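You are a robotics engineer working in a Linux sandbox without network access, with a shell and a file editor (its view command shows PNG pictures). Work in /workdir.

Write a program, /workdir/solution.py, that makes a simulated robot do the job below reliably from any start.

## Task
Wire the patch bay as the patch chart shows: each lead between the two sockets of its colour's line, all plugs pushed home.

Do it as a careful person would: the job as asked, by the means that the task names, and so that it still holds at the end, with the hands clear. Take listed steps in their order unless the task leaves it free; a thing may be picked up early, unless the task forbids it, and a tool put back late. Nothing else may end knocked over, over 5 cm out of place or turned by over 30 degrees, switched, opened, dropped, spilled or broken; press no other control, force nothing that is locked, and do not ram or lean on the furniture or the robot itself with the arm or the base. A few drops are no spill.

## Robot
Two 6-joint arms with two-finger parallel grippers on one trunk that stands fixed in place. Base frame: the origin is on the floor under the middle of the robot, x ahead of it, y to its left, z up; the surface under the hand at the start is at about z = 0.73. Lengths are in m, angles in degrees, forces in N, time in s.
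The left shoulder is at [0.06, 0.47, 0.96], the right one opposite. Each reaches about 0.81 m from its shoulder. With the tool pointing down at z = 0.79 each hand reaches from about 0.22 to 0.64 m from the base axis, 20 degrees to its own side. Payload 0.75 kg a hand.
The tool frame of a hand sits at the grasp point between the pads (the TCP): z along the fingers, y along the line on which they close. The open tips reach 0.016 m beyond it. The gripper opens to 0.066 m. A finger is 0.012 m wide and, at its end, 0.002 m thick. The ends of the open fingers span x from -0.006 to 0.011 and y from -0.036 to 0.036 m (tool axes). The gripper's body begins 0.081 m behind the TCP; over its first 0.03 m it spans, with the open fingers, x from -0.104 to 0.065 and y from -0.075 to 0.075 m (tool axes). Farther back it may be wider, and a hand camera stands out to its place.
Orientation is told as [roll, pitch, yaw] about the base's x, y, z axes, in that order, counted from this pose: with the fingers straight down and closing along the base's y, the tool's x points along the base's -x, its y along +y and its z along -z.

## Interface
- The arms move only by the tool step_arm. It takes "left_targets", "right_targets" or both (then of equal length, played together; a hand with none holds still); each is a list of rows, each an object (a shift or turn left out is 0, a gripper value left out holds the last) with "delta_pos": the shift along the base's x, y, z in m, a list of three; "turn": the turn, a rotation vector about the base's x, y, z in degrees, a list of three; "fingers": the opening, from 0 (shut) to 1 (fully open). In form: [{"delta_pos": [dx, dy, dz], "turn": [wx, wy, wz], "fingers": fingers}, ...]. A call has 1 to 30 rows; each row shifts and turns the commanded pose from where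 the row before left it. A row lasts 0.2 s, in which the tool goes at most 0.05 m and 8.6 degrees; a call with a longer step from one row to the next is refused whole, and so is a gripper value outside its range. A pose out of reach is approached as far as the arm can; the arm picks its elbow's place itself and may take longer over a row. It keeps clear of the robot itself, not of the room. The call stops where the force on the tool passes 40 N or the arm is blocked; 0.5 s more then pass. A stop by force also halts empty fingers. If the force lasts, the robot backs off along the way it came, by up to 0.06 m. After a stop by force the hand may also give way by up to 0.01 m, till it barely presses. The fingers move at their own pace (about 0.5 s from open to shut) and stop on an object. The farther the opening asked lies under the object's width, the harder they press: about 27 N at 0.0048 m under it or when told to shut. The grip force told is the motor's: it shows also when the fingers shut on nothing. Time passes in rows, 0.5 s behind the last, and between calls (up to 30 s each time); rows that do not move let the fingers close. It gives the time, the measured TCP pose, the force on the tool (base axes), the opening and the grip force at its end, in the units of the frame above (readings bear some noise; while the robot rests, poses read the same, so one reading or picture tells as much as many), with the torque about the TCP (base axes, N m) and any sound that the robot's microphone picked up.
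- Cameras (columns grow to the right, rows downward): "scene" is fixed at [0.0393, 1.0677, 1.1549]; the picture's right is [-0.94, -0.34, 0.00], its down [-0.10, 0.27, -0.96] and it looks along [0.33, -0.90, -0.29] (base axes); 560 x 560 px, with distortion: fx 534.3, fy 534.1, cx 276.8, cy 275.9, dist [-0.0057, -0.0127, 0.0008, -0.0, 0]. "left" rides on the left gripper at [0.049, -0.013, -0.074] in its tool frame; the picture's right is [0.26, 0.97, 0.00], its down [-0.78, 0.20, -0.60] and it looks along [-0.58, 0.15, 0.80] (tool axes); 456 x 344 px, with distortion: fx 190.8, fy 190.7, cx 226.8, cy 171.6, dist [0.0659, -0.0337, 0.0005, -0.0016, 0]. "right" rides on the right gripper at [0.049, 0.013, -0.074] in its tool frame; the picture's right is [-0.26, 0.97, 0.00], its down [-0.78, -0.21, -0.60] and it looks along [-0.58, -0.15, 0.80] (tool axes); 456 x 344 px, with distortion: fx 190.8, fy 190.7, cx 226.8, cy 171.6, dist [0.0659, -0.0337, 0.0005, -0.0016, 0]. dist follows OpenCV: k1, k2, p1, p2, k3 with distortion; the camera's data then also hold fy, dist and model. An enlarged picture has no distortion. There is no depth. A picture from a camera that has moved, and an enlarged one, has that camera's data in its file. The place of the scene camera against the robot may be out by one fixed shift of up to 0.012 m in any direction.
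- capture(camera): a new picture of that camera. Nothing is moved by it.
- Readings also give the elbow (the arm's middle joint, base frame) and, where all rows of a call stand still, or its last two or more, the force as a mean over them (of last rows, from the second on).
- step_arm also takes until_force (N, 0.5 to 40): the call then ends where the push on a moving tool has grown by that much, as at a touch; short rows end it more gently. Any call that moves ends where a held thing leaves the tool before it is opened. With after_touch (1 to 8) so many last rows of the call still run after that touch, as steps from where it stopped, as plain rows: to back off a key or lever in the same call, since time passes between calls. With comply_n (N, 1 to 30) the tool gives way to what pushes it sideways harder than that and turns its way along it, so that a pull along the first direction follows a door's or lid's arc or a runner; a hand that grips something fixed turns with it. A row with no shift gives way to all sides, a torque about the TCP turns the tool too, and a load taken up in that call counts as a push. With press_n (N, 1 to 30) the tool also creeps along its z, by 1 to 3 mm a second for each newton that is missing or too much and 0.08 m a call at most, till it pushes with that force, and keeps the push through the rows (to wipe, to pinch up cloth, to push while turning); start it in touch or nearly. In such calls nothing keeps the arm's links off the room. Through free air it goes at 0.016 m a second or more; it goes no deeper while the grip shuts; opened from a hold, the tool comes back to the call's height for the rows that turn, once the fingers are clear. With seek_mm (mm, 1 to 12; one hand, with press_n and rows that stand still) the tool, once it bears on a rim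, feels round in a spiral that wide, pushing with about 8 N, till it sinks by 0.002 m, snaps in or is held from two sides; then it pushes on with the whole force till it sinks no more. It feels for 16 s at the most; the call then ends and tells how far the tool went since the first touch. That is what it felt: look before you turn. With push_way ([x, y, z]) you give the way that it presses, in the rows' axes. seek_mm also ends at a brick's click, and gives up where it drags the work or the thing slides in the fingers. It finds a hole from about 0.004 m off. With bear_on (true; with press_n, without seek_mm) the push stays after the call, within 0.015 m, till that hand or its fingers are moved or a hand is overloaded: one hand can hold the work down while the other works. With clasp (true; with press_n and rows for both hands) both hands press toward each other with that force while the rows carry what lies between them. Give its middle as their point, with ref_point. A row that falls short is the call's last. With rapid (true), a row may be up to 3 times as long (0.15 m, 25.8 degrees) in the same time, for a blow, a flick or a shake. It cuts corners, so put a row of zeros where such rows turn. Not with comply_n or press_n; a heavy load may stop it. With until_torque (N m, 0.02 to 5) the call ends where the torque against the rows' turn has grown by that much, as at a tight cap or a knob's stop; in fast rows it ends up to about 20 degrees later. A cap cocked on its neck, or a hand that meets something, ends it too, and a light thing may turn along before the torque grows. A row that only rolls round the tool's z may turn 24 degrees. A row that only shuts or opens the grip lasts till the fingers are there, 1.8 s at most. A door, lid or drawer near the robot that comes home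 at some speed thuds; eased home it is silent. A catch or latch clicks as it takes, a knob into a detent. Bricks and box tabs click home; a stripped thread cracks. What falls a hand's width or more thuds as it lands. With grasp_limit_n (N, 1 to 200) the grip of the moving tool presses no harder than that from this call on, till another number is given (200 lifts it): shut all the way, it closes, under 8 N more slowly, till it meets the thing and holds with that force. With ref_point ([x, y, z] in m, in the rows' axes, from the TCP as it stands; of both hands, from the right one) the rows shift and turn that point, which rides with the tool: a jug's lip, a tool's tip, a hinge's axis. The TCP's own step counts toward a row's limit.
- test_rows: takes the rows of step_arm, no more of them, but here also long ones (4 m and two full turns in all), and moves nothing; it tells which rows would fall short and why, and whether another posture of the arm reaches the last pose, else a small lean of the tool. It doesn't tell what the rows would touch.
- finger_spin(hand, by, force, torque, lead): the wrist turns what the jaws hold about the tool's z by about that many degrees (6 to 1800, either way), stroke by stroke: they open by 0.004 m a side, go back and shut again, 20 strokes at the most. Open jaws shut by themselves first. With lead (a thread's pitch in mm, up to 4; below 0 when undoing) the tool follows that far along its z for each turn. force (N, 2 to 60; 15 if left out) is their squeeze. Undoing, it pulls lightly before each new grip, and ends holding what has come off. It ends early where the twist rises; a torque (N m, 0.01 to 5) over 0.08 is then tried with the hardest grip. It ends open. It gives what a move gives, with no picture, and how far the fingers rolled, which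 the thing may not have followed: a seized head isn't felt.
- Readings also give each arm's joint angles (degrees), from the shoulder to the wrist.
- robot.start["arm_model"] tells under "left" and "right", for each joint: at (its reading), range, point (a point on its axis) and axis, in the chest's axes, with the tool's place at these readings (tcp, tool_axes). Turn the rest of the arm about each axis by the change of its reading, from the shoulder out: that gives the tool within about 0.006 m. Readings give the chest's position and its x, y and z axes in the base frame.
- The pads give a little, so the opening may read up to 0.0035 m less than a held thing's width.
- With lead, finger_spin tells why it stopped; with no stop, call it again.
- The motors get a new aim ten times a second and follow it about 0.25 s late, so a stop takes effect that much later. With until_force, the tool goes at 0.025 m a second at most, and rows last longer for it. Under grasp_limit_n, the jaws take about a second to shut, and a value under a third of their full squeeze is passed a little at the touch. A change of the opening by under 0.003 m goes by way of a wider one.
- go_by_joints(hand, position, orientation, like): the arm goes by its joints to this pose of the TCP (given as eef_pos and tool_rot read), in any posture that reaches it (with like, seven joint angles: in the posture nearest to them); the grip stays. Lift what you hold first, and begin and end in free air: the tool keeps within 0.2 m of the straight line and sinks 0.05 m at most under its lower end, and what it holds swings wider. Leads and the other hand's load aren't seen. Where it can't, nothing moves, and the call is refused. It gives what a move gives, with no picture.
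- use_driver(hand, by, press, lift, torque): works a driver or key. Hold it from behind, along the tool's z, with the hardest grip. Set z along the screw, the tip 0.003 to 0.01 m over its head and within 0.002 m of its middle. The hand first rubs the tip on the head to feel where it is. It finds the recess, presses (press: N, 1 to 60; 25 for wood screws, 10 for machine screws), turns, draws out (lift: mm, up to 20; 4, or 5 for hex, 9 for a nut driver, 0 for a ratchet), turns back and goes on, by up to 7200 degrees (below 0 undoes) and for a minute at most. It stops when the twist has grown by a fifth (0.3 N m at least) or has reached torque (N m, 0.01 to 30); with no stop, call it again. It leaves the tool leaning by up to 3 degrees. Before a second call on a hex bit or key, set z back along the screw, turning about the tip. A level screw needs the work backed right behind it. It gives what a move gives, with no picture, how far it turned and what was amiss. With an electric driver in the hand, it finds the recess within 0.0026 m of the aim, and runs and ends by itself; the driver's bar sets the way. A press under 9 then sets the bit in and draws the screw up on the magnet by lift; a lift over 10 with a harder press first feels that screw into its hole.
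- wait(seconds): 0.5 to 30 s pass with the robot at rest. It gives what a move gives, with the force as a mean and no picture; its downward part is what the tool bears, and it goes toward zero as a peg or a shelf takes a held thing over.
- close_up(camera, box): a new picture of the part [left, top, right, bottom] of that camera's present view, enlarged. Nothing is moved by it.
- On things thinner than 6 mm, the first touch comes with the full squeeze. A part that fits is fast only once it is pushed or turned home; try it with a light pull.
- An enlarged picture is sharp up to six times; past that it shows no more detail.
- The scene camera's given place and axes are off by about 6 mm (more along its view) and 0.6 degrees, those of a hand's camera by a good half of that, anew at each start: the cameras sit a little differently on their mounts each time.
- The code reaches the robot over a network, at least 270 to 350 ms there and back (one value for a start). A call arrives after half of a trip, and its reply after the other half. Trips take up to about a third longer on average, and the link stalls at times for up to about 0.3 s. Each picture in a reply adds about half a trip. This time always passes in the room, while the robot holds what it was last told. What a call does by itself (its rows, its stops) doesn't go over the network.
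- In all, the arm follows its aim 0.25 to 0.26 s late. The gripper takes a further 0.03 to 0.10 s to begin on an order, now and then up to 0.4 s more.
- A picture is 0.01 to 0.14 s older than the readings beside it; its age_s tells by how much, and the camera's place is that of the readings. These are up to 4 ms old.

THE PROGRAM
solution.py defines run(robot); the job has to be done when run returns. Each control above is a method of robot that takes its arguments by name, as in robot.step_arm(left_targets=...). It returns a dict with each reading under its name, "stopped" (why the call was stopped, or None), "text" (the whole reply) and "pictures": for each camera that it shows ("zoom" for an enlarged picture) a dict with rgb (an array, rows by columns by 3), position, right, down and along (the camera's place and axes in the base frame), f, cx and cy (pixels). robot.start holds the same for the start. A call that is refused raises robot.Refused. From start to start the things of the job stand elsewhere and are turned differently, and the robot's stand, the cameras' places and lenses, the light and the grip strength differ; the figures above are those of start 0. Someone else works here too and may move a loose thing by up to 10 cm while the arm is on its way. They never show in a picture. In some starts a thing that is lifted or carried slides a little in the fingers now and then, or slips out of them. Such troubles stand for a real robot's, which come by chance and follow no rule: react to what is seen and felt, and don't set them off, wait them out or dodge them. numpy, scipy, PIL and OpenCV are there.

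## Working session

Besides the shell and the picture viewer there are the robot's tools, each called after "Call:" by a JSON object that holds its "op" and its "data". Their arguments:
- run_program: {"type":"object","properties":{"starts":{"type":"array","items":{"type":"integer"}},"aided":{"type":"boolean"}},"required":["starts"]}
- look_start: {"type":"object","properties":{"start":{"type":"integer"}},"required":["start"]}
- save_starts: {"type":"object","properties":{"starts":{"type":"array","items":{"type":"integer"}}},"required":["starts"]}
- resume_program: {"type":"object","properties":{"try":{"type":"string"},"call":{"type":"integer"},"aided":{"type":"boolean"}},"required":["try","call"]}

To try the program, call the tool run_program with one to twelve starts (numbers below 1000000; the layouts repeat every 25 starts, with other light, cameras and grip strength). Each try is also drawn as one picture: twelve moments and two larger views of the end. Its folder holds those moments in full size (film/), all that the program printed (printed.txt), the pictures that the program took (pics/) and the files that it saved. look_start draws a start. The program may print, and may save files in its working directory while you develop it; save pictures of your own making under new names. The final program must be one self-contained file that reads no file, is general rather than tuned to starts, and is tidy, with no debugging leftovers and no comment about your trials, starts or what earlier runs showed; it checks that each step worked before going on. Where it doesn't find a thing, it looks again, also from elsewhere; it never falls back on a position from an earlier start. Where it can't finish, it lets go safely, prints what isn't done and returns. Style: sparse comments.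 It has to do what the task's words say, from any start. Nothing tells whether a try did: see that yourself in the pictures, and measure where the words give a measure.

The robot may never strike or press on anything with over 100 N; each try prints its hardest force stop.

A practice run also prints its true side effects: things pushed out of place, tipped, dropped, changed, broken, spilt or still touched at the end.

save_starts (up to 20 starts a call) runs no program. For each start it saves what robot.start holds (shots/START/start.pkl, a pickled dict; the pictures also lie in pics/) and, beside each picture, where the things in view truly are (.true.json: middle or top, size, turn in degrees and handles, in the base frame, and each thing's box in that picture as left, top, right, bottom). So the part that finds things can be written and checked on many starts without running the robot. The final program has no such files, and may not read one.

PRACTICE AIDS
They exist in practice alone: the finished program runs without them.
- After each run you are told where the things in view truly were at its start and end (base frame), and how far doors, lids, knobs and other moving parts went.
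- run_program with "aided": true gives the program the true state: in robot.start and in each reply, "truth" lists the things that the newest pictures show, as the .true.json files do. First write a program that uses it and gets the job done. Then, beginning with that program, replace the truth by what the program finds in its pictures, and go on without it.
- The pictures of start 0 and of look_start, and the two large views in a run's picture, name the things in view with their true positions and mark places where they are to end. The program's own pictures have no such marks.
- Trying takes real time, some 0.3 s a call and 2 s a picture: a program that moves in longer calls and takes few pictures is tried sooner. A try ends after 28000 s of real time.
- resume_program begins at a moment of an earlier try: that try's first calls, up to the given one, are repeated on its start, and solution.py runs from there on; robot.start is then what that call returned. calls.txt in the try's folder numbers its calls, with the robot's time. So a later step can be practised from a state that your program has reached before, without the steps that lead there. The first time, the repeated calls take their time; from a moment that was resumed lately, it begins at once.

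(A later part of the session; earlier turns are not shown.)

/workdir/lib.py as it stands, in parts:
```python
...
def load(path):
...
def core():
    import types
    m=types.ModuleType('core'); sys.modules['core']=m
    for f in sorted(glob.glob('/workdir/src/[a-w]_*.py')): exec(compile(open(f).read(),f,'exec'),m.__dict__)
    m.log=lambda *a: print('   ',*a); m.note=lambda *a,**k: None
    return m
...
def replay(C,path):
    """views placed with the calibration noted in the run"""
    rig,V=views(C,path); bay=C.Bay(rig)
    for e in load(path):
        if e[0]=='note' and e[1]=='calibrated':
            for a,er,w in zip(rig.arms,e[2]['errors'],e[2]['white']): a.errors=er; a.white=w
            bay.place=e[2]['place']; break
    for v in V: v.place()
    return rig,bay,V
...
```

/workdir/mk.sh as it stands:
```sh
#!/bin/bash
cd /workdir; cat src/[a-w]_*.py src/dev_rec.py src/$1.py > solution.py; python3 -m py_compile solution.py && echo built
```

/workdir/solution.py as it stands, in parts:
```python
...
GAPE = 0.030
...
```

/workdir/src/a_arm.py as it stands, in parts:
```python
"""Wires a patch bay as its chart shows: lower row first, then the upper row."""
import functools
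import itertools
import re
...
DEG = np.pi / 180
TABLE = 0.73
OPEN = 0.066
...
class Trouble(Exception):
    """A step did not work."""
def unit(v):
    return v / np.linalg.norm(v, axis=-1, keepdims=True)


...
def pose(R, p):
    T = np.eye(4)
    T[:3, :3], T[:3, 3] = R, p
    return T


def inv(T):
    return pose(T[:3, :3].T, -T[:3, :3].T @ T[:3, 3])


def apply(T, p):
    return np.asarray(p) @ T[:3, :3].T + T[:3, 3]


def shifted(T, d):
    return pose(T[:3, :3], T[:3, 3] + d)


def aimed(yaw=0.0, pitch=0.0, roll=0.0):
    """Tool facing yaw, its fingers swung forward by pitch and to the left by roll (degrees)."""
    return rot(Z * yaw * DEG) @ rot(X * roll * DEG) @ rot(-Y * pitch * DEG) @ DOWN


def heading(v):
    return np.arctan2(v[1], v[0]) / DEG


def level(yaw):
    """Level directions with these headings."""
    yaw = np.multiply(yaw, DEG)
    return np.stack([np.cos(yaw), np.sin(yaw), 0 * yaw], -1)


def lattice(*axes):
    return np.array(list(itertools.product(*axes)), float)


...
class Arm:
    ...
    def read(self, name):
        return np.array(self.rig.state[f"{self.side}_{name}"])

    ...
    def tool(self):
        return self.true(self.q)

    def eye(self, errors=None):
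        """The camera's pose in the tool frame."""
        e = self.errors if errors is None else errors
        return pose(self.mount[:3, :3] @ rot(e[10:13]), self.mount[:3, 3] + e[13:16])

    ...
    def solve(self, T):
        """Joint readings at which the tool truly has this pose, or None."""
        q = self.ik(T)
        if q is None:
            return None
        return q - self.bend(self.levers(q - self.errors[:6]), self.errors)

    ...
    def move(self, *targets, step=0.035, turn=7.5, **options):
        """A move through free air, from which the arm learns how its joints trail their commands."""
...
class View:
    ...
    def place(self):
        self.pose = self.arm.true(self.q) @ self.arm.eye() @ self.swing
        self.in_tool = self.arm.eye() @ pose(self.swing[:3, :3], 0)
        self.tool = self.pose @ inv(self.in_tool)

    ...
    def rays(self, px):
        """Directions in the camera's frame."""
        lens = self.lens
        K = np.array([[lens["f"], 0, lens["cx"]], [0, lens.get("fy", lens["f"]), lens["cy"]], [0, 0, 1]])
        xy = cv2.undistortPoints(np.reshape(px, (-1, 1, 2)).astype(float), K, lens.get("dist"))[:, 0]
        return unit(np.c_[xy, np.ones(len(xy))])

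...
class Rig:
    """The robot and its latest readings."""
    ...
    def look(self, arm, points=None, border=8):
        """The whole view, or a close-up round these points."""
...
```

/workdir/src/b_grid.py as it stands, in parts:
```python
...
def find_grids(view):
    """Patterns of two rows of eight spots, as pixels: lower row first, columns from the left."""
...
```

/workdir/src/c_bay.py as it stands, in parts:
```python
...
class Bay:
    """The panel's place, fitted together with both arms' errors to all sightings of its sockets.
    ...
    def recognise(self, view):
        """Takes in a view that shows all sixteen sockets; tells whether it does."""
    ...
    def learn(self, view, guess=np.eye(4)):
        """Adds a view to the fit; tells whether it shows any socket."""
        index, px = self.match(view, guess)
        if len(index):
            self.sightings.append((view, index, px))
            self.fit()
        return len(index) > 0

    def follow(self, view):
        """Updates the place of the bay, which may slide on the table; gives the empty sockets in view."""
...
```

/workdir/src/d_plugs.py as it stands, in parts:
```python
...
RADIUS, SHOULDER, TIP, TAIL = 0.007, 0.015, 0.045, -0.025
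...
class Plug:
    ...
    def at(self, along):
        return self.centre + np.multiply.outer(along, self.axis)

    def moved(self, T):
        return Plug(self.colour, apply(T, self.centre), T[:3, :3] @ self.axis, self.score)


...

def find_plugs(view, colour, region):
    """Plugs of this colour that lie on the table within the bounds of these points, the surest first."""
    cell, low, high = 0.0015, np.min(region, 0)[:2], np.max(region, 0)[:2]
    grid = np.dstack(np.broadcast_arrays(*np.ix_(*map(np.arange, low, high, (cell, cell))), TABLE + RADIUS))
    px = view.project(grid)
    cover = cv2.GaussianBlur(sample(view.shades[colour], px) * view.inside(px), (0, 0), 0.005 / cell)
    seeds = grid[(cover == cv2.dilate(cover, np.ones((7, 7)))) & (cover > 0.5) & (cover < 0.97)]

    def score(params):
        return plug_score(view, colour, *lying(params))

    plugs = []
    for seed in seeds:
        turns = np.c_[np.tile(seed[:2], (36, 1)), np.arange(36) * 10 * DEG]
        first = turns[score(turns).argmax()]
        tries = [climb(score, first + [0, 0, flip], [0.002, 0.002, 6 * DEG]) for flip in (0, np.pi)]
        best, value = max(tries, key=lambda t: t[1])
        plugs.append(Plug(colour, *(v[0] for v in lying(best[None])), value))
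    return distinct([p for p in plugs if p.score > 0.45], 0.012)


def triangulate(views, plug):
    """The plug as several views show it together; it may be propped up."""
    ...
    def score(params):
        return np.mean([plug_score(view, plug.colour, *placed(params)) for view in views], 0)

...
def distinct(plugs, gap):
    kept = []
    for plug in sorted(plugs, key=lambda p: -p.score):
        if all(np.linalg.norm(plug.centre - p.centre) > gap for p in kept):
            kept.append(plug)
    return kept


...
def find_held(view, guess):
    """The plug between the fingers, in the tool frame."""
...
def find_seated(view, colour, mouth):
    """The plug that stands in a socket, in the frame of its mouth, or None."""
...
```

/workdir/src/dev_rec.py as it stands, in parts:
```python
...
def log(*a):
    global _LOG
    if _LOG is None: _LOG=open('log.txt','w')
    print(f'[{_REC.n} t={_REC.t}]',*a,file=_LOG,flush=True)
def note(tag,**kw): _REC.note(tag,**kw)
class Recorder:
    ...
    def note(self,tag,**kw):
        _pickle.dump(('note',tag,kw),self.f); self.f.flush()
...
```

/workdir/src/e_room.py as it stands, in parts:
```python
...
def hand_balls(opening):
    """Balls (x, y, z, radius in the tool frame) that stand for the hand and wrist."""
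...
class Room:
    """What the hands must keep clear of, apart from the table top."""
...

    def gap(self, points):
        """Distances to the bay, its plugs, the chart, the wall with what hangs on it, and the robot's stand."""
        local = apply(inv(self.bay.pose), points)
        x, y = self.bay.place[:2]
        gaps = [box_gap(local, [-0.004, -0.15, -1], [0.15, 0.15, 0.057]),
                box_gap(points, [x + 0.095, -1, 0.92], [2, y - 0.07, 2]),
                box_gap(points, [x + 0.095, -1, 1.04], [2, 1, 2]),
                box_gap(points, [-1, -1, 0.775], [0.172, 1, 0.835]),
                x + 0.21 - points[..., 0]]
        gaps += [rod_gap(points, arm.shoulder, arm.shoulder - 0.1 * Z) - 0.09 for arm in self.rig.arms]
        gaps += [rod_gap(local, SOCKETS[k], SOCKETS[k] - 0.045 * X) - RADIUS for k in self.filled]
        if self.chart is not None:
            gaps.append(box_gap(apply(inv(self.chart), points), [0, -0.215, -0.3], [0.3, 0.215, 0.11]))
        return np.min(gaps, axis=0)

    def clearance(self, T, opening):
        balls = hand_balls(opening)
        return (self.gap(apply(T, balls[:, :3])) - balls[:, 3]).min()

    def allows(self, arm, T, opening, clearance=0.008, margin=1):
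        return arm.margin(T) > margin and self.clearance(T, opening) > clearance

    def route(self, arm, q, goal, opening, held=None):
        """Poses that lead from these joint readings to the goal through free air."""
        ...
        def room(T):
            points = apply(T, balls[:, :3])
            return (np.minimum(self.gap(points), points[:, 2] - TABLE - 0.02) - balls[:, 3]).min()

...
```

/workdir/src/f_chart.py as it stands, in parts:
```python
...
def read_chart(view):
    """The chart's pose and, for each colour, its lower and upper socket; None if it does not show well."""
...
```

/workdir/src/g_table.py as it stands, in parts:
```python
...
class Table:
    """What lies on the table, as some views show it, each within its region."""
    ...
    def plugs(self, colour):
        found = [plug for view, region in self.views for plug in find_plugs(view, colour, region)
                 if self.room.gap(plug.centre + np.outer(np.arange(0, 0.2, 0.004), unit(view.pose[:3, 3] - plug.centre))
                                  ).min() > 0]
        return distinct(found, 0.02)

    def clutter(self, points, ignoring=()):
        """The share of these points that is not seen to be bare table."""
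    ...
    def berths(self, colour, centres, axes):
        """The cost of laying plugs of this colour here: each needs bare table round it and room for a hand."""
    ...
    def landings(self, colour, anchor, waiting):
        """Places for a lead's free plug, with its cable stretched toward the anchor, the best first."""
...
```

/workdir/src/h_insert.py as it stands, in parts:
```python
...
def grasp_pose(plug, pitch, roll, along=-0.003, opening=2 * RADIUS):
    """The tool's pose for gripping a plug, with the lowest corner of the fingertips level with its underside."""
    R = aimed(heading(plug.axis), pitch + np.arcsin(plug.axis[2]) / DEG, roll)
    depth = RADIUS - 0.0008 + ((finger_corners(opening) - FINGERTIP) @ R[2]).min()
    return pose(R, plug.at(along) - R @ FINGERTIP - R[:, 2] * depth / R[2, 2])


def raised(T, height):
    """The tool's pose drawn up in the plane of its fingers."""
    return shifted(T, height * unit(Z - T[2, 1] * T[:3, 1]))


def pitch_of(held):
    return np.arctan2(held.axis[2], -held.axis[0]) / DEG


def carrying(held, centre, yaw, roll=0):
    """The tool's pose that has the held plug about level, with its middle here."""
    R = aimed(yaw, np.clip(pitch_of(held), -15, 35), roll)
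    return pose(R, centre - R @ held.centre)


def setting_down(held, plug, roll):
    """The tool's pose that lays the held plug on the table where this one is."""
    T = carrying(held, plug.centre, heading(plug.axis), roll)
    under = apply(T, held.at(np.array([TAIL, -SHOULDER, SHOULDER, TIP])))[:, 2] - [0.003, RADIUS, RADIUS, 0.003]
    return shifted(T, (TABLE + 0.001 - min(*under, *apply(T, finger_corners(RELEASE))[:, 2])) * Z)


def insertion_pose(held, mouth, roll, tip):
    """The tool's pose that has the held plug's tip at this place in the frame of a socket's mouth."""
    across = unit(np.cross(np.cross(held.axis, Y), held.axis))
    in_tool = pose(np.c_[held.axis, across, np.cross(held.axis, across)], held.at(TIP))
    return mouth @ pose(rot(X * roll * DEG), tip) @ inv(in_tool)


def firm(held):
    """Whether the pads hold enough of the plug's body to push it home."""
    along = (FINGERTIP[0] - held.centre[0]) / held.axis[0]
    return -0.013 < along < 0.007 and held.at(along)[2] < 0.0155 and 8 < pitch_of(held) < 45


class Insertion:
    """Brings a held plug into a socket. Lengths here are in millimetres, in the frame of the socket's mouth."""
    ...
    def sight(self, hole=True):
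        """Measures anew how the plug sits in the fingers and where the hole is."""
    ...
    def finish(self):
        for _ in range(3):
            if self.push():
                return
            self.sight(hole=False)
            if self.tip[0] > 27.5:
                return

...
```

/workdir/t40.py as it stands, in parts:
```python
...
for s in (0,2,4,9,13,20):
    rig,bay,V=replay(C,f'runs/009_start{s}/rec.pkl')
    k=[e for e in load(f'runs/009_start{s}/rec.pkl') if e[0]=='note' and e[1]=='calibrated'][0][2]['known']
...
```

```bash
cd /workdir && cat > src/i_job.py <<'EOF'


# ---------------------------------------------------------------- the job

# A free lead hangs this far behind and below the middle of its held plug.
DROOP, DROP = 0.078, 0.31
Grip = collections.namedtuple("Grip", "cost arm plug pitch roll")


def sighting(arm, R, target, distance):
    """The tool's pose, turned as R, that has the target in the free part of its camera's view."""
    return pose(R, target - R @ apply(arm.eye(), distance * np.array([0, -0.42, 0.91])))


def nominal_hold(colour, pitch=22):
    plug = Plug(colour, np.zeros(3), X, 1)
    return plug.moved(inv(grasp_pose(plug, pitch, 0)))


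def footprints(plug, along, gape):
    """Points of the table that the fingers sweep as they close on a plug."""
    across = np.arange(0.009, gape / 2 + 0.0045, 0.001)
    spots = lattice(np.arange(along - 0.006, along + 0.0091, 0.001), [*across, *-across])
    return plug.at(spots[:, 0]) + spots[:, 1:] * unit(np.cross(Z, plug.axis)) - 0.003 * Z


class Job:
    def __init__(self, robot):
        self.rig = Rig(robot)
        self.arms = self.rig.arms
        self.bay = Bay(self.rig)
        self.room = Room(self.rig, self.bay)
        self.lines, self.table, self.held = {}, None, None
        self.home, self.laid, self.failed = set(), [], []
        self.setbacks = collections.Counter()

    # ---- moving and looking

    def travel(self, arm, *goals, fingers=None, step=0.035):
        way, q = [], arm.q
        for goal in goals:
            way += self.room.route(arm, q, goal, max(arm.opening, fingers or 0), self.held)
            q = arm.solve(goal)
        if arm.move(*way, fingers=fingers, step=step)["stopped"]:
            raise Trouble(f"the {arm.side} hand was stopped on its way")

    def rest(self, arm):
        """Brings a hand to its lookout over the table."""
        T = pose(aimed(-15 * arm.sign), [self.bay.place[0] - 0.16, 0.3 * arm.sign, 1.1])
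        if np.linalg.norm(arm.tool[:3, 3] - T[:3, 3]) > 0.03:
            self.travel(arm, T, step=0.045)
        if arm.opening < 0.06:
            arm.grip(OPEN)

    def find_bay(self, arm):
        for yaw, pitch, y in ((0, 48, 0.05), (-12, 44, 0.05), (12, 50, 0.05), (0, 54, 0.0), (0, 40, 0.1),
                              (-20, 50, 0.15), (20, 45, 0.0)):
            arm.move(pose(aimed(yaw * arm.sign, pitch), [0.3, y * arm.sign, 0.92]), fingers=OPEN)
            note('find')
            if self.bay.recognise(self.rig.look(arm)):
                return
        raise Trouble("the patch bay was not found")

    def calibrate(self, arm):
        """Looks at the sockets in many postures, to learn how the arm's readings err."""
        s = arm.sign
        for yaw, pitch, roll, distance, y in ((0, 50, 0, 0.19, 0.03), (20, 45, 0, 0.18, 0.08), (0, 45, 22, 0.18, 0.09),
                                              (0, 68, 0, 0.18, 0.05), (0, 45, -25, 0.18, 0.03),
                                              (-35, 50, 0, 0.2, 0.0), (-55, 35, 0, 0.22, 0.03),
                                              (-20, 25, 0, 0.19, 0.05), (0, 22, -15, 0.19, 0.03)):
            T = sighting(arm, aimed(yaw * s, pitch, roll * s), apply(self.bay.pose, [0, y * s, 0]), distance)
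            if self.room.allows(arm, T, OPEN, 0.02, 0):
                self.travel(arm, T)
                note('cal')
                self.bay.learn(self.rig.look(arm, apply(self.bay.pose, [[0, y * s + d, 0] for d in (-0.09, 0.09)])))

    def study_chart(self, arm):
        for yaw, pitch, y in ((0, 66, 0.38), (0, 58, 0.38), (12, 66, 0.38), (-12, 62, 0.4), (0, 74, 0.34)):
            self.travel(arm, pose(aimed(yaw, pitch), [0.33, self.bay.place[1] + y, 0.98]))
            note('chart')
            whole = self.rig.look(arm)
            for grid in find_grids(whole):
                corners = whole.pose[:3, 3] + whole.rays(grid) @ whole.pose[:3, :3].T
                found = read_chart(self.rig.look(arm, corners, 16))
                if found:
                    self.room.chart, self.lines = found
                    return
        raise Trouble("the patch chart could not be read")

    def prepare(self):
        left, right = self.arms
        for arm in self.arms:
            arm.move(pose(aimed(0, 20), [0.3, 0.34 * arm.sign, 0.97]))
        for arm in (right, left):
            self.find_bay(arm)
            self.calibrate(arm)
            if arm is left:
                self.study_chart(arm)
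            self.rest(arm)
        note('calibrated', errors=[a.errors for a in self.arms], place=self.bay.place, white=[a.white for a in self.arms], chart=self.room.chart, lines=self.lines)

    def overlook(self):
        views, x = [], self.bay.place[0]
        for arm in self.arms:
            self.rest(arm)
            for ys in ((-0.05, 0.26), (0.2, 0.52)):
                region = lattice((x - 0.26, x + 0.17), np.multiply(ys, arm.sign), [TABLE])
                note('over', place=self.bay.place, filled=dict(self.room.filled))
                views.append((self.rig.look(arm, region, 0), region))
        self.table = Table(self.room, views)

    def search(self, colour):
        """Looks for a lead's loose plugs from nearer and from other sides."""
        x = self.bay.place[0]
        for (yaw, pitch, back, y), arm in itertools.product(
                ((-15, 0, 0.12, 0.1), (-15, -10, 0.2, 0.1), (-15, 0, 0.12, 0.3), (-70, 20, 0.12, 0.15),
                 (-15, 25, 0.02, 0.15), (-15, 15, -0.06, 0.28), (-15, -10, 0.2, 0.35), (-15, 0, 0.1, 0.48)), self.arms):
            target = np.array([x - back, y * arm.sign, TABLE])
            T = sighting(arm, aimed(yaw * arm.sign, pitch), target, 0.28)
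            if self.room.allows(arm, T, OPEN, 0.02):
                self.rest(self.arms[arm.sign > 0])
                self.travel(arm, T)
                region = target + lattice((-0.12, 0.12), (-0.17, 0.17), [0])
                note('search', colour=colour)
                plugs = Table(self.room, [(self.rig.look(arm, region), region)]).plugs(colour)
                if plugs:
                    return plugs
        raise Trouble(f"no loose {colour} plug was found")

    # ---- planning

    def way_in(self, arm, held, socket):
        """The cost and the roll of the best way for this hand to push the held plug home, or None."""
        ways, mouth = [], self.bay.mouth(socket)
        for roll in (0, -10, 10, -20, 20):
            T = insertion_pose(held, mouth, roll, HOME * X)
            margin = arm.margin(T)
            if margin > 4 and self.room.clearance(T, RELEASE, plugs=False) > 0.001:
                ways.append((abs(roll) + 15 - min(margin, 15), roll))
                if margin > 15:
                    break
        return min(ways, default=None)

    def inserters(self, socket):
        return [arm for arm in self.arms if self.way_in(arm, nominal_hold(None), socket)]

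    def handy(self, plug, arms):
        """Whether one of these hands can grip the plug well."""
        return any(self.room.allows(arm, grasp_pose(plug, 22, roll), GAPE, 0.015, 6)
                   for arm in arms if arm.sign * plug.centre[1] > -0.12 for roll in (0, -10, 10))

    def grips(self, plug, socket):
        crowding = 40 * self.table.clutter(footprints(plug, -0.003, GAPE), [plug.colour]) - 60 * plug.score
        failed = [g for g in self.failed if g.plug.colour == plug.colour
                  and np.linalg.norm(g.plug.centre - plug.centre) < 0.02]
        for arm, pitch in itertools.product(self.arms, (22, 15, 30, 0, -15)):
            way = pitch > 0 and self.way_in(arm, nominal_hold(plug.colour, pitch), socket)
            for roll in (0, -10, 10, -20, 20, -30, 30):
                G = grasp_pose(plug, pitch, roll)
                margin = arm.margin(G)
                if margin > 2 and self.room.allows(arm, raised(G, 0.03), GAPE, 0.004):
                    clearance = self.room.clearance(G, GAPE)
                    cost = (crowding + 0.7 * abs(roll) + 0.5 * abs(pitch - 22) - min(margin, 12)
                            - 500 * min(clearance, 0.025) + (way[0] if way and abs(roll) < 25 else 60)
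                            + sum(12 + 20 * (g.arm is arm and (g.pitch, g.roll) == (pitch, roll)) for g in failed))
                    if clearance > 0.004:
                        yield Grip(cost, arm, plug, pitch, roll)

    def tether(self, colour):
        """Where the cable leaves this lead's plugged end, or None."""
        ends = [socket for socket in self.lines[colour] if socket in self.room.filled]
        return apply(self.bay.mouth(ends[0]), -0.05 * X) if ends else None

    def landing(self, colour, anchor, takers, reachable):
        """The cost and the place of the best berth for a lead's free plug."""
        best = 1000, None
        for cost, mate in self.table.landings(colour, anchor, [c for c in self.lines if self.tether(c) is None]):
            if cost >= best[0]:
                break
            if reachable(mate):
                best = min(best, (cost + 25 * (not self.handy(mate, takers)), mate), key=lambda b: b[0])
        return best

    def hanging(self, arm, mate):
        """The tool's poses that hang the free plug over its berth and let its tip touch down, or None."""
        for yaw in heading(-mate.axis) + np.array([0, 30, -30, 60, -60]):
            poses = [carrying(self.held, mate.at(TIP) + DROOP * level(yaw) + (DROP + rise) * Z, yaw)
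                     for rise in (0.045, -0.015)]
            if all(self.room.allows(arm, T, RELEASE, 0.015, 3) and arm.sign * T[1, 3] > -0.12 for T in poses):
                return poses
        return None

    def next_lead(self, pending):
        def cost(colour):
            if self.tether(colour) is not None:
                return -10 * self.laid.index(colour)
            if self.laid[-1:] == [colour]:
                return -15
            arms = self.inserters(pending[colour])
            anchor = apply(self.bay.mouth(pending[colour]), -0.085 * X)
            return self.landing(colour, anchor, self.inserters(self.lines[colour][1]),
                                lambda mate: any(arm.sign * mate.centre[1] > -0.1 for arm in arms))[0]

        costs = {colour: cost(colour) + 12 * self.setbacks[colour] for colour in pending}
        log('costs', {c: round(float(v)) for c, v in costs.items()})
        return min(costs, key=costs.get)

    # ---- handling

    def approach(self, grip):
        """Looks at the plug from beside and from above; gives it as it lies, and the last view."""
        arm, plug, views = grip.arm, grip.plug, []
        for offsets in (((0.07, 0.035), (0.07, -0.035), (0.04, 0.035), (0.04, -0.035)), ((0.045, 0),)):
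            G = grasp_pose(plug, grip.pitch, grip.roll)
            poses = [shifted(raised(G, height), aside * G[:3, 1]) for height, aside in offsets]
            T = next((T for T in poses if self.room.allows(arm, T, GAPE, 0.012)), raised(G, 0.03))
            self.travel(arm, T, fingers=GAPE)
            note('hover', colour=plug.colour, plug=vars(plug))
            views.append(self.rig.look(arm, plug.at(np.array([-0.055, 0.065])), 25))
            found = find_plugs(views[-1], plug.colour, plug.centre + [[-0.045], [0.045]])
            if not found:
                raise Trouble(f"the {plug.colour} plug is not where it was")
            seen = min(found, key=lambda p: np.linalg.norm(p.centre - plug.centre))
            log('hover', (seen.centre - plug.centre) * 1000, round(heading(seen.axis) - heading(plug.axis), 1), round(seen.score, 2))
            plug = seen
        propped = triangulate(views, plug)
        log('triangulated', (propped.centre - plug.centre) * 1000, round(np.arcsin(propped.axis[2]) / DEG, 1), round(propped.score, 2))
        return propped if propped.centre[2] > plug.centre[2] + 0.008 else plug, views[-1]

    def pick(self, grip):
        arm, pitch, roll = grip.arm, grip.pitch, grip.roll
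        plug, view = self.approach(grip)
        near = Table(self.room, [(view, None)])
        cost, along, gape = min((near.clutter(footprints(plug, along, gape)) + 4 * abs(along + 0.003) - 4 * gape, along, gape)
                                for along in (-0.003, -0.007, 0.001) for gape in (GAPE, RELEASE))
        G = grasp_pose(plug, pitch, roll, along)
        log('finger room', round(cost, 2), along, gape)
        if not self.room.allows(arm, G, gape, 0.001, 0):
            raise Trouble(f"the {plug.colour} plug cannot be gripped that way")
        arm.move(raised(G, 0.02), grasp_pose(plug, pitch, roll, along, gape), step=0.01, fingers=gape)
        if roll:
            arm.move(G, fingers=0.018)
        log('down', (arm.tool - G)[:3, 3] * 1000 @ G[:3, :3], (arm.tool - G)[2, 3] * 1000)
        if arm.grip(0)["stopped"]:
            arm.move(raised(arm.tool, 0.002))
            arm.grip(0)
        log('shut', (arm.tool - G)[2, 3] * 1000, arm.opening)
        if not 0.008 < arm.opening < 0.0145:
            note('badgrip', colour=plug.colour), self.rig.look(arm, plug.at(np.array([-0.04, 0.05])), 25)
            raise Trouble(f"the fingers did not close well on the {plug.colour} plug")
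        self.held = guess = plug.moved(inv(arm.tool))
        guess.centre[1], guess.axis = 0, unit(guess.axis * [1, 0, 1])
        tether = self.tether(plug.colour)
        slack = 0 if tether is None else 0.008 * unit((tether - plug.centre) * [1, 1, 0])
        arm.move(shifted(raised(G, 0.03), slack), step=0.015)
        note('lifted', colour=plug.colour, held=vars(guess))
        held = find_held(self.rig.look(arm, apply(arm.tool, guess.at(np.array([-0.035, 0.055]))), 10), guess)
        log('lifted', round(held.score, 2), held.centre * 1000, round(pitch_of(held), 1), arm.opening, firm(held))
        if arm.opening < 0.008 or held.score < 0.5:
            arm.move(G, step=0.015)
            self.held = None
            raise Trouble(f"the {plug.colour} plug is not in the fingers")
        self.held = held

    def carry(self, arm, goal, takers):
        """Carries the held plug to the goal. A free lead is lifted clear, and its other plug is given a berth."""
        colour, now = self.held.colour, self.held.moved(arm.tool)
        x, y, _ = now.centre
        mate = None
        if self.tether(colour) is None:
            end = self.held.moved(goal)
            cost, mate = self.landing(colour, end.centre, takers,
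                                      lambda mate: mate.axis @ end.axis < 0.45 and self.hanging(arm, mate))
            log('landing', round(float(cost)), mate and (mate.centre - self.bay.place[:3], heading(mate.axis)))
        if mate is None:
            lift = shifted(arm.tool, 0.3 * (goal - arm.tool)[:3, 3] * [1, 1, 0] + (goal[2, 3] - arm.tool[2, 3] + 0.01) * Z)
            self.travel(arm, *[lift] * bool(self.room.allows(arm, lift, RELEASE, 0.02)), goal, step=0.025)
        else:
            note('landing', mate=vars(mate))
            over, touching = self.hanging(arm, mate)
            x = np.clip(x, self.bay.place[0] - 0.15, self.bay.place[0] - 0.05)
            lift = carrying(self.held, [x, y, TABLE + DROP], heading(now.axis))
            self.travel(arm, *[lift] * bool(self.room.allows(arm, lift, RELEASE, 0.02)), over, step=0.03)
            self.travel(arm, touching, goal, step=0.025)
        self.laid = [c for c in self.laid if c != colour] + [colour]

    def set_down(self, arm, takers):
        """Lays the held plug on bare table where one of these hands can grip it well."""
        now, tether = self.held.moved(arm.tool), self.tether(self.held.colour)
        back, y, yaws = lattice(np.arange(0.08, 0.19, 0.02), np.arange(-0.1, 0.37, 0.02), np.arange(-180, 180, 30)).T
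        centres, axes = np.c_[self.bay.place[0] - back, y * arm.sign, 0 * y + TABLE + RADIUS], level(yaws)
        costs = self.table.berths(now.colour, centres, axes) + 30 * np.linalg.norm(centres - now.centre, axis=1)
        costs += 1000 * np.all([taker.sign * centres[:, 1] < -0.03 for taker in takers], 0)
        if tether is None:
            costs += 8 * (1 - axes @ now.axis)
        else:
            costs += 8 * (1 - (axes * unit(centres - tether)).sum(1))
            costs += 1000 * (np.linalg.norm(centres - 0.06 * axes - tether, axis=1) > 0.19)
        for k in np.argsort(costs)[:min(300, (costs < 1000).sum())]:
            spot = Plug(now.colour, centres[k], axes[k], 1)
            poses = (setting_down(self.held, spot, roll) for roll in (0, -10, 10))
            T = next((T for T in poses if self.room.allows(arm, T, RELEASE, 0.015, 3)), None)
            if T is not None and arm.margin(raised(T, 0.045)) > 1 and self.handy(spot, takers):
                log('set down', round(costs[k]), spot.centre - self.bay.place[:3], yaws[k])
                self.carry(arm, raised(T, 0.045), self.arms)
                arm.move(T, step=0.012)
                return self.let_go(arm)
        raise Trouble(f"there is no room to lay the {now.colour} plug down")

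    def let_go(self, arm):
        self.held = None
        arm.grip(RELEASE)
        arm.move(raised(arm.tool, 0.03), step=0.015)

    def check(self, arm, colour, socket):
        """Looks at a socket from just above; gives the plug that stands in it, in the frame of its mouth."""
        arm.move(shifted(raised(arm.tool, 0.03), -0.035 * self.bay.pose[:3, 0]), step=0.02, fingers=OPEN)
        note('panel', colour=colour, sock=socket)
        self.bay.follow(self.rig.look(arm, apply(self.bay.mouth(socket), lattice([0], (-0.14, 0.14), (-0.02, 0.02)))))
        mouth = self.bay.mouth(socket)
        note('after', colour=colour, sock=socket, place=self.bay.place)
        plug = find_seated(self.rig.look(arm, apply(mouth, [-0.06 * X, 0.02 * Z]), 20), colour, mouth)
        self.room.filled.pop(socket, None)
        if plug is not None:
            self.room.filled[socket] = colour
            if plug.at(TIP)[0] > HOME - 0.0025:
                self.home.add(socket)
        return plug

    def plug_in(self, arm, socket, roll):
        colour = self.held.colour
        insertion = Insertion(arm, self.bay, self.held, socket, roll)
        self.carry(arm, insertion.pose(-30, 0, 35), self.inserters(self.lines[colour][1]))
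        try:
            insertion.run()
        except Trouble:
            if insertion.tip[0] < 10:
                self.held = insertion.held
                arm.move(insertion.pose(-20, 0, 0), insertion.pose(-30, 0, 35), step=0.012)
                raise
        self.let_go(arm)
        for _ in range(3):
            plug = self.check(arm, colour, socket)
            if plug is None or socket in self.home:
                break
            self.push_home(arm, plug, socket, roll)
        if socket not in self.home:
            raise Trouble(f"the {colour} plug is not home")

    def push_home(self, arm, plug, socket, roll):
        """Grips a plug that stands in its socket and pushes it in."""
        insertion = Insertion(arm, self.bay, nominal_hold(plug.colour), socket, roll)
        T = insertion.pose(1000 * plug.at(TIP)[0], 0, 0)
        self.travel(arm, raised(T, 0.04), fingers=RELEASE)
        arm.move(T, step=0.008)
        arm.grip(0)
        try:
            insertion.sight(hole=False)
            insertion.finish()
        finally:
            self.let_go(arm)

    def advance(self, colour, socket):
        """Picks up a loose plug and plugs it in, or else lays it where that can be done."""
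        plugs = self.table.plugs(colour)
        log('plugs', [(p.centre[:2] - self.bay.place[:2], round(heading(p.axis)), round(float(p.score), 2)) for p in plugs])
        grips = [grip for plug in plugs[:3] or self.search(colour) for grip in self.grips(plug, socket)]
        if not grips:
            raise Trouble(f"the {colour} plug is out of reach")
        grip = min(grips, key=lambda g: g.cost)
        arm = grip.arm
        log('=====', colour, socket, arm.side, round(grip.cost), grip.pitch, grip.roll)
        note('step', colour=colour, sock=socket, side=arm.side, plug=vars(grip.plug))
        self.rest(self.arms[arm.sign > 0])
        try:
            self.pick(grip)
            way = firm(self.held) and self.way_in(arm, self.held, socket)
            log('way', way)
            if way:
                self.plug_in(arm, socket, way[1])
            else:
                self.setbacks[colour] += 0.25
                self.set_down(arm, self.inserters(socket))
        except Trouble:
            log('trouble', _tb.format_exc(limit=-1))
            self.failed.append(grip)
            self.recover(arm)
            raise

    def recover(self, arm):
        """Frees the hand, laying down what it still holds."""
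        if self.held is not None and arm.opening > 0.004:
            with contextlib.suppress(Trouble):
                self.set_down(arm, self.arms)
        if arm.opening < 0.02 or arm.tool[2, 3] < TABLE + 0.03:
            self.let_go(arm)
        self.held = None

    def pending(self):
        for row in (0, 1):
            ends = {colour: ends[row] for colour, ends in self.lines.items()
                    if ends[row] not in self.room.filled and self.setbacks[colour] < 6}
            if ends:
                return ends
        return {}

    def wire(self):
        while self.pending():
            self.overlook()
            colour = self.next_lead(self.pending())
            try:
                self.advance(colour, self.pending()[colour])
                self.setbacks[colour] *= self.lines[colour][0] not in self.home or self.setbacks[colour] % 1 > 0
            except Trouble as trouble:
                log('TROUBLE', trouble)
                self.setbacks[colour] += 1
EOF
python3 - <<'EOF'
def sub(f,a,b):
    s=open(f).read(); assert s.count(a)==1,(f,a,s.count(a)); open(f,'w').write(s.replace(a,b))
sub('/workdir/src/a_arm.py','import functools\n','import collections\nimport contextlib\nimport functools\n')
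sub('/workdir/src/e_room.py','def gap(self, points):','def gap(self, points, plugs=True):')
sub('/workdir/src/e_room.py','- RADIUS for k in self.filled]','- RADIUS for k in self.filled if plugs]')
sub('/workdir/src/e_room.py','''    def clearance(self, T, opening):
        balls = hand_balls(opening)
        return (self.gap(apply(T, balls[:, :3])) - balls[:, 3]).min()''','''    def clearance(self, T, opening, plugs=True):
        balls = hand_balls(opening)
        return (self.gap(apply(T, balls[:, :3]), plugs) - balls[:, 3]).min()''')
sub('/workdir/src/i_job.py',"""                self.setbacks[colour] *= self.lines[colour][0] not in self.home or self.setbacks[colour] % 1 > 0
""","")
sub('/workdir/src/i_job.py',"""                self.plug_in(arm, socket, way[1])
""","""                self.plug_in(arm, socket, way[1])
                self.setbacks[colour] = 0
""")
EOF
cat > src/x_full.py <<'EOF'
np.set_printoptions(precision=3,suppress=True,linewidth=250)
def run(robot):
    robot=Recorder(robot)
    try: run2(robot)
    except Exception: log(_tb.format_exc()); raise
def run2(robot):
    job=Job(robot)
    job.prepare()
    job.wire()
    job.overlook()
    log('HOME',sorted(job.home),'setbacks',dict(job.setbacks))
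    for arm in job.arms:
        s=arm.sign
        for yaw,pitch,y,d in ((0,35,0.06,0.2),(-35,45,0.05,0.2),(0,62,0.06,0.22),(-20,45,-0.02,0.22)):
            T=sighting(arm,aimed(yaw*s,pitch),apply(job.bay.pose,[-0.015,y*s,0]),d)
            if job.room.allows(arm,T,OPEN,0.02):
                job.travel(arm,T); note('final',place=job.bay.place); job.rig.look(arm,apply(job.bay.pose,[[-0.02,y*s+e,0] for e in (-0.08,0.08)]))
        job.rest(arm)
    print('home',len(job.home))
EOF
./mk.sh x_full
cat > t41.py <<'EOF'
# offline planner check with the recorded scans
from lib import *
C=core(); import time; X,Y,Z,DEG=C.X,C.Y,C.Z,C.DEG
np.set_printoptions(precision=2)
C.log=lambda *a:None
for s in (0,2,4,9,13,20):
    path=f'runs/009_start{s}/rec.pkl'
    rig,bay,V=replay(C,path); N=[e for e in load(path) if e[0]=='note' and e[1]=='calibrated'][0][2]
    job=C.Job(rig.robot); job.rig=rig; job.arms=rig.arms; job.bay=bay; job.room=C.Room(rig,bay); job.room.chart=N['chart']; job.lines=N['lines']
    job.table=C.Table(job.room,[(v,np.array([[0.15,-0.55,0],[0.72,0.55,0]])) for v in V if v.tag=='scan'])
    print('start',s,bay.place)
    C.log=lambda *a:print('  ',*a); t=time.time(); job.next_lead(job.pending()); print('   t',round(time.time()-t,2)); C.log=lambda *a:None
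    for c,(lo,up) in job.lines.items():
        t=time.time(); P=job.table.plugs(c); G=[g for p in P[:3] for g in job.grips(p,lo)]
        if not G: print('  ',c,'NO GRIP',[(p.centre[:2]-bay.place[:2]) for p in P]); continue
        g=min(G,key=lambda g:g.cost); job.held=g.plug.moved(C.inv(C.grasp_pose(g.plug,g.pitch,g.roll))); way=C.firm(job.held) and job.way_in(g.arm,job.held,lo)
        out=f'{c:7s}{len(P)} {g.arm.side:5s} cost {g.cost:.0f} p{g.pitch} r{g.roll} at {g.plug.centre[:2]-bay.place[:2]} way {way and way[1]} ins {[a.side[0] for a in job.inserters(lo)]}{[a.side[0] for a in job.inserters(up)]}'
        if way:
            end=job.held.moved(C.Insertion(g.arm,bay,job.held,lo,way[1]).pose(-30,0,35))
            cost,m=job.landing(c,end.centre,job.inserters(up),lambda mate: mate.axis@end.axis<0.45 and job.hanging(g.arm,mate))
            out+=f' land {cost:.0f} {m and (m.centre[:2]-bay.place[:2],round(C.heading(m.axis)))}'
        print('  ',out,f'{time.time()-t:.1f}s')
EOF
python3 t41.py | sed 's/array//g'
```

```text
built
start 0 [0.45 0.07 0.79 0.  ]
   costs {'red': 22, 'orange': 10, 'yellow': 14, 'green': 40, 'blue': 24, 'purple': 1, 'white': 8}
   t 1.59
   red    2 left  cost -70 p30 r0 at [-0.08  0.14] way 0 ins ['l']['l'] land 23 (([-0.1 ,  0.28]), 95) 1.5s
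   orange 3 left  cost -49 p22 r0 at [-0.14  0.15] way -10 ins ['l', 'r']['l', 'r'] land 14 (([-0.16,  0.04]), 120) 2.5s
   yellow 3 right cost -3 p22 r0 at [-0.18 -0.22] way None ins ['l']['l'] 1.8s
   green  2 left  cost -66 p22 r0 at [-0.03  0.23] way 0 ins ['l', 'r']['l'] land 32 (([-0.14,  0.21]), 105) 0.9s
   blue   2 right cost -17 p22 r0 at [-0.11 -0.2 ] way None ins ['l']['l', 'r'] 0.7s
   purple 2 right cost -59 p30 r0 at [ 0.05 -0.23] way 0 ins ['l', 'r']['l', 'r'] land 0 (([-0.03, -0.28]), -80) 1.7s
   white  2 left  cost -64 p22 r10 at [-0.1  -0.05] way 0 ins ['l', 'r']['l', 'r'] land 20 (([-0.13,  0.21]), 105) 4.6s
start 2 [ 0.49 -0.09  0.79  0.01]
   costs {'red': 1, 'orange': 12, 'yellow': 2, 'green': 11, 'blue': 5, 'purple': 14, 'white': 0}
   t 1.22
   red    2 left  cost -49 p30 r0 at [-0.11  0.13] way -10 ins ['l', 'r']['l', 'r'] land 3 (([-0.1 ,  0.28]), 95) 1.3s
   orange 2 left  cost -2 p15 r0 at [-0.2  0.2] way None ins ['r']['r'] 1.0s
   yellow 3 right cost -52 p30 r0 at [-0.16 -0.2 ] way 0 ins ['l', 'r']['l', 'r'] land 2 (([-0.16, -0.11]), -110) 2.4s
   green  2 left  cost -16 p22 r0 at [-0.03  0.23] way None ins ['r']['l', 'r'] 1.2s
   blue   2 right cost -51 p22 r-20 at [-0.09 -0.14] way 0 ins ['l', 'r']['l', 'r'] land 5 (([-0.15, -0.11]), -110) 1.2s
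   purple 2 right cost -54 p22 r-10 at [ 0.07 -0.28] way 0 ins ['r']['r'] land 13 (([-0.03, -0.28]), -80) 0.9s
   white  5 right cost -69 p15 r0 at [-0.2   0.06] way 0 ins ['r']['r'] land 0 (([-0.12, -0.22]), -100) 8.9s
start 4 [ 0.49  0.07  0.79 -0.03]
   costs {'red': 4, 'orange': 0, 'yellow': 0, 'green': 7, 'blue': 0, 'purple': 5, 'white': 7}
   t 1.07
   red    2 left  cost -73 p22 r0 at [-0.1   0.24] way 0 ins ['l']['l'] land 3 (([-0.11,  0.28]), 100) 0.8s
   orange 2 left  cost -46 p30 r-10 at [-0.19  0.22] way -10 ins ['l', 'r']['l', 'r'] land 19 (([-0.12,  0.12]), 100) 0.9s
   yellow 4 right cost -8 p22 r0 at [-0.15 -0.28] way None ins ['l']['l'] 2.7s
   green  2 left  cost -71 p22 r0 at [-0.02  0.22] way 0 ins ['l', 'r']['l'] land 35 (([-0.16,  0.21]), 110) 1.0s
   blue   2 right cost -16 p22 r0 at [-0.1 -0.2] way None ins ['l']['l'] 0.7s
   purple 2 right cost -28 p15 r-20 at [ 0.1  -0.24] way 10 ins ['l', 'r']['l', 'r'] land 2 (([-0.02, -0.27]), -75) 0.8s
   white  4 left  cost -78 p22 r0 at [-0.13  0.07] way 0 ins ['l']['l', 'r'] land 15 (([-0.16,  0.17]), 120) 12.5s
start 9 [ 0.48 -0.05  0.79 -0.01]
   costs {'red': 3, 'orange': 9, 'yellow': 2, 'green': 21, 'blue': 7, 'purple': 10, 'white': 24}
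   t 1.48
   red    2 left  cost -72 p22 r0 at [-0.09  0.22] way 0 ins ['l', 'r']['l', 'r'] land 5 (([-0.07,  0.29]), 90) 1.3s
   orange 3 left  cost 4 p15 r0 at [-0.14  0.22] way None ins ['r']['l', 'r'] 2.9s
   yellow 3 right cost -31 p22 r0 at [-0.15 -0.19] way 20 ins ['l', 'r']['l', 'r'] land 15 (([-0.15, -0.1 ]), -110) 3.6s
   green  2 left  cost -49 p22 r0 at [-0.01  0.24] way -20 ins ['l', 'r']['l', 'r'] land 21 (([-0.13,  0.15]), 110) 1.4s
   blue   2 right cost -57 p22 r0 at [-0.11 -0.19] way 10 ins ['l', 'r']['l', 'r'] land 25 (([-0.11, -0.12]), -100) 1.6s
   purple 2 right cost -66 p22 r0 at [ 0.   -0.26] way 0 ins ['r']['r'] land 11 (([-0.01, -0.28]), -75) 1.5s
   white  6 right cost -67 p22 r0 at [-0.12 -0.05] way 0 ins ['l', 'r']['r'] land 28 (([-0.13, -0.15]), -110) 6.9s
start 13 [0.49 0.   0.79 0.05]
   costs {'red': 5, 'orange': 14, 'yellow': 19, 'green': 25, 'blue': 8, 'purple': 9, 'white': 0}
   t 1.06
   red    2 left  cost -67 p22 r0 at [-0.05  0.15] way 0 ins ['l', 'r']['l'] land 32 (([-0.16,  0.23]), 115) 0.9s
   orange 2 left  cost -3 p22 r0 at [-0.08  0.27] way None ins ['r']['l', 'r'] 1.0s
   yellow 3 right cost -7 p22 r0 at [-0.16 -0.25] way None ins ['l']['l'] 2.2s
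   green  2 left  cost -56 p30 r0 at [-0.01  0.26] way 0 ins ['l', 'r']['l', 'r'] land 36 (([-0.15,  0.2 ]), 110) 0.9s
   blue   2 right cost -13 p22 r0 at [-0.06 -0.2 ] way None ins ['l']['l', 'r'] 0.8s
   purple 2 right cost -57 p22 r-10 at [ 0.06 -0.25] way 0 ins ['l', 'r']['r'] land 11 (([ 0.01, -0.27]), -70) 2.5s
   white  4 left  cost -66 p22 r0 at [-0.13  0.02] way 0 ins ['l', 'r']['l', 'r'] land 1 (([-0.16,  0.23]), 110) 11.5s
start 20 [ 0.47  0.01  0.79 -0.06]
   costs {'red': 16, 'orange': 4, 'yellow': 6, 'green': 7, 'blue': 9, 'purple': 27, 'white': 4}
   t 1.17
   red    2 left  cost -74 p22 r0 at [-0.03  0.26] way 0 ins ['l', 'r']['l'] land 29 (([-0.13,  0.28]), 105) 1.5s
   orange 2 left  cost -8 p22 r0 at [-0.18  0.25] way None ins ['r']['l', 'r'] 2.1s
   yellow 3 right cost -8 p22 r0 at [-0.13 -0.26] way None ins ['l']['l'] 4.2s
   green  2 left  cost -70 p22 r0 at [-0.07  0.15] way 0 ins ['l', 'r']['l', 'r'] land 8 (([-0.16,  0.14]), 120) 1.2s
   blue   2 right cost -15 p22 r0 at [-0.06 -0.24] way None ins ['l']['l', 'r'] 1.3s
   purple 2 right cost -57 p22 r-10 at [ 0.08 -0.27] way 0 ins ['l', 'r']['r'] land 33 (([ 0.  , -0.27]), -70) 1.6s
   white  6 left  cost -70 p22 r0 at [-0.12 -0.11] way 0 ins ['l', 'r']['l', 'r'] land 13 (([-0.16,  0.17]), 120) 11.2s
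```

```bash
cd /workdir && python3 - <<'EOF'
def sub(f,a,b):
    s=open(f).read(); assert s.count(a)==1,(f,a,s.count(a)); open(f,'w').write(s.replace(a,b))
sub('src/d_plugs.py','def find_plugs(view, colour, region):','def find_plugs(view, colour, region, in_sight=lambda point: True):')
sub('src/d_plugs.py','    for seed in seeds:\n','    for seed in filter(in_sight, seeds):\n')
sub('src/d_plugs.py','''        first = turns[score(turns).argmax()]
''','''        scores = score(turns)
        if scores.max() < 0.3:
            continue
        first = turns[scores.argmax()]
''')
sub('src/g_table.py','''        found = [plug for view, region in self.views for plug in find_plugs(view, colour, region)
                 if self.room.gap(plug.centre + np.outer(np.arange(0, 0.2, 0.004), unit(view.pose[:3, 3] - plug.centre))
                                  ).min() > 0]
        return distinct(found, 0.02)
''','''        found = [find_plugs(view, colour, region, functools.partial(self.in_sight, view)) for view, region in self.views]
        return distinct(sum(found, []), 0.02)

    def in_sight(self, view, point):
        return self.room.gap(point + np.outer(np.arange(0, 0.2, 0.004), unit(view.pose[:3, 3] - point))).min() > 0
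''')
EOF
python3 t41.py | sed 's/array//g' | grep white | grep -v costs; ./mk.sh x_full
```

```text
   white  2 left  cost -64 p22 r10 at [-0.1  -0.05] way 0 ins ['l', 'r']['l', 'r'] land 20 (([-0.13,  0.21]), 105) 2.0s
   white  5 right cost -69 p15 r0 at [-0.2   0.06] way 0 ins ['r']['r'] land 0 (([-0.12, -0.22]), -100) 3.8s
   white  4 left  cost -78 p22 r0 at [-0.13  0.07] way 0 ins ['l']['l', 'r'] land 15 (([-0.16,  0.17]), 120) 3.5s
   white  6 right cost -67 p22 r0 at [-0.12 -0.05] way 0 ins ['l', 'r']['r'] land 28 (([-0.13, -0.15]), -110) 3.2s
   white  4 left  cost -66 p22 r0 at [-0.13  0.02] way 0 ins ['l', 'r']['l', 'r'] land 1 (([-0.16,  0.23]), 110) 4.2s
   white  6 left  cost -70 p22 r0 at [-0.12 -0.11] way 0 ins ['l', 'r']['l', 'r'] land 13 (([-0.16,  0.17]), 120) 3.3s
built
```

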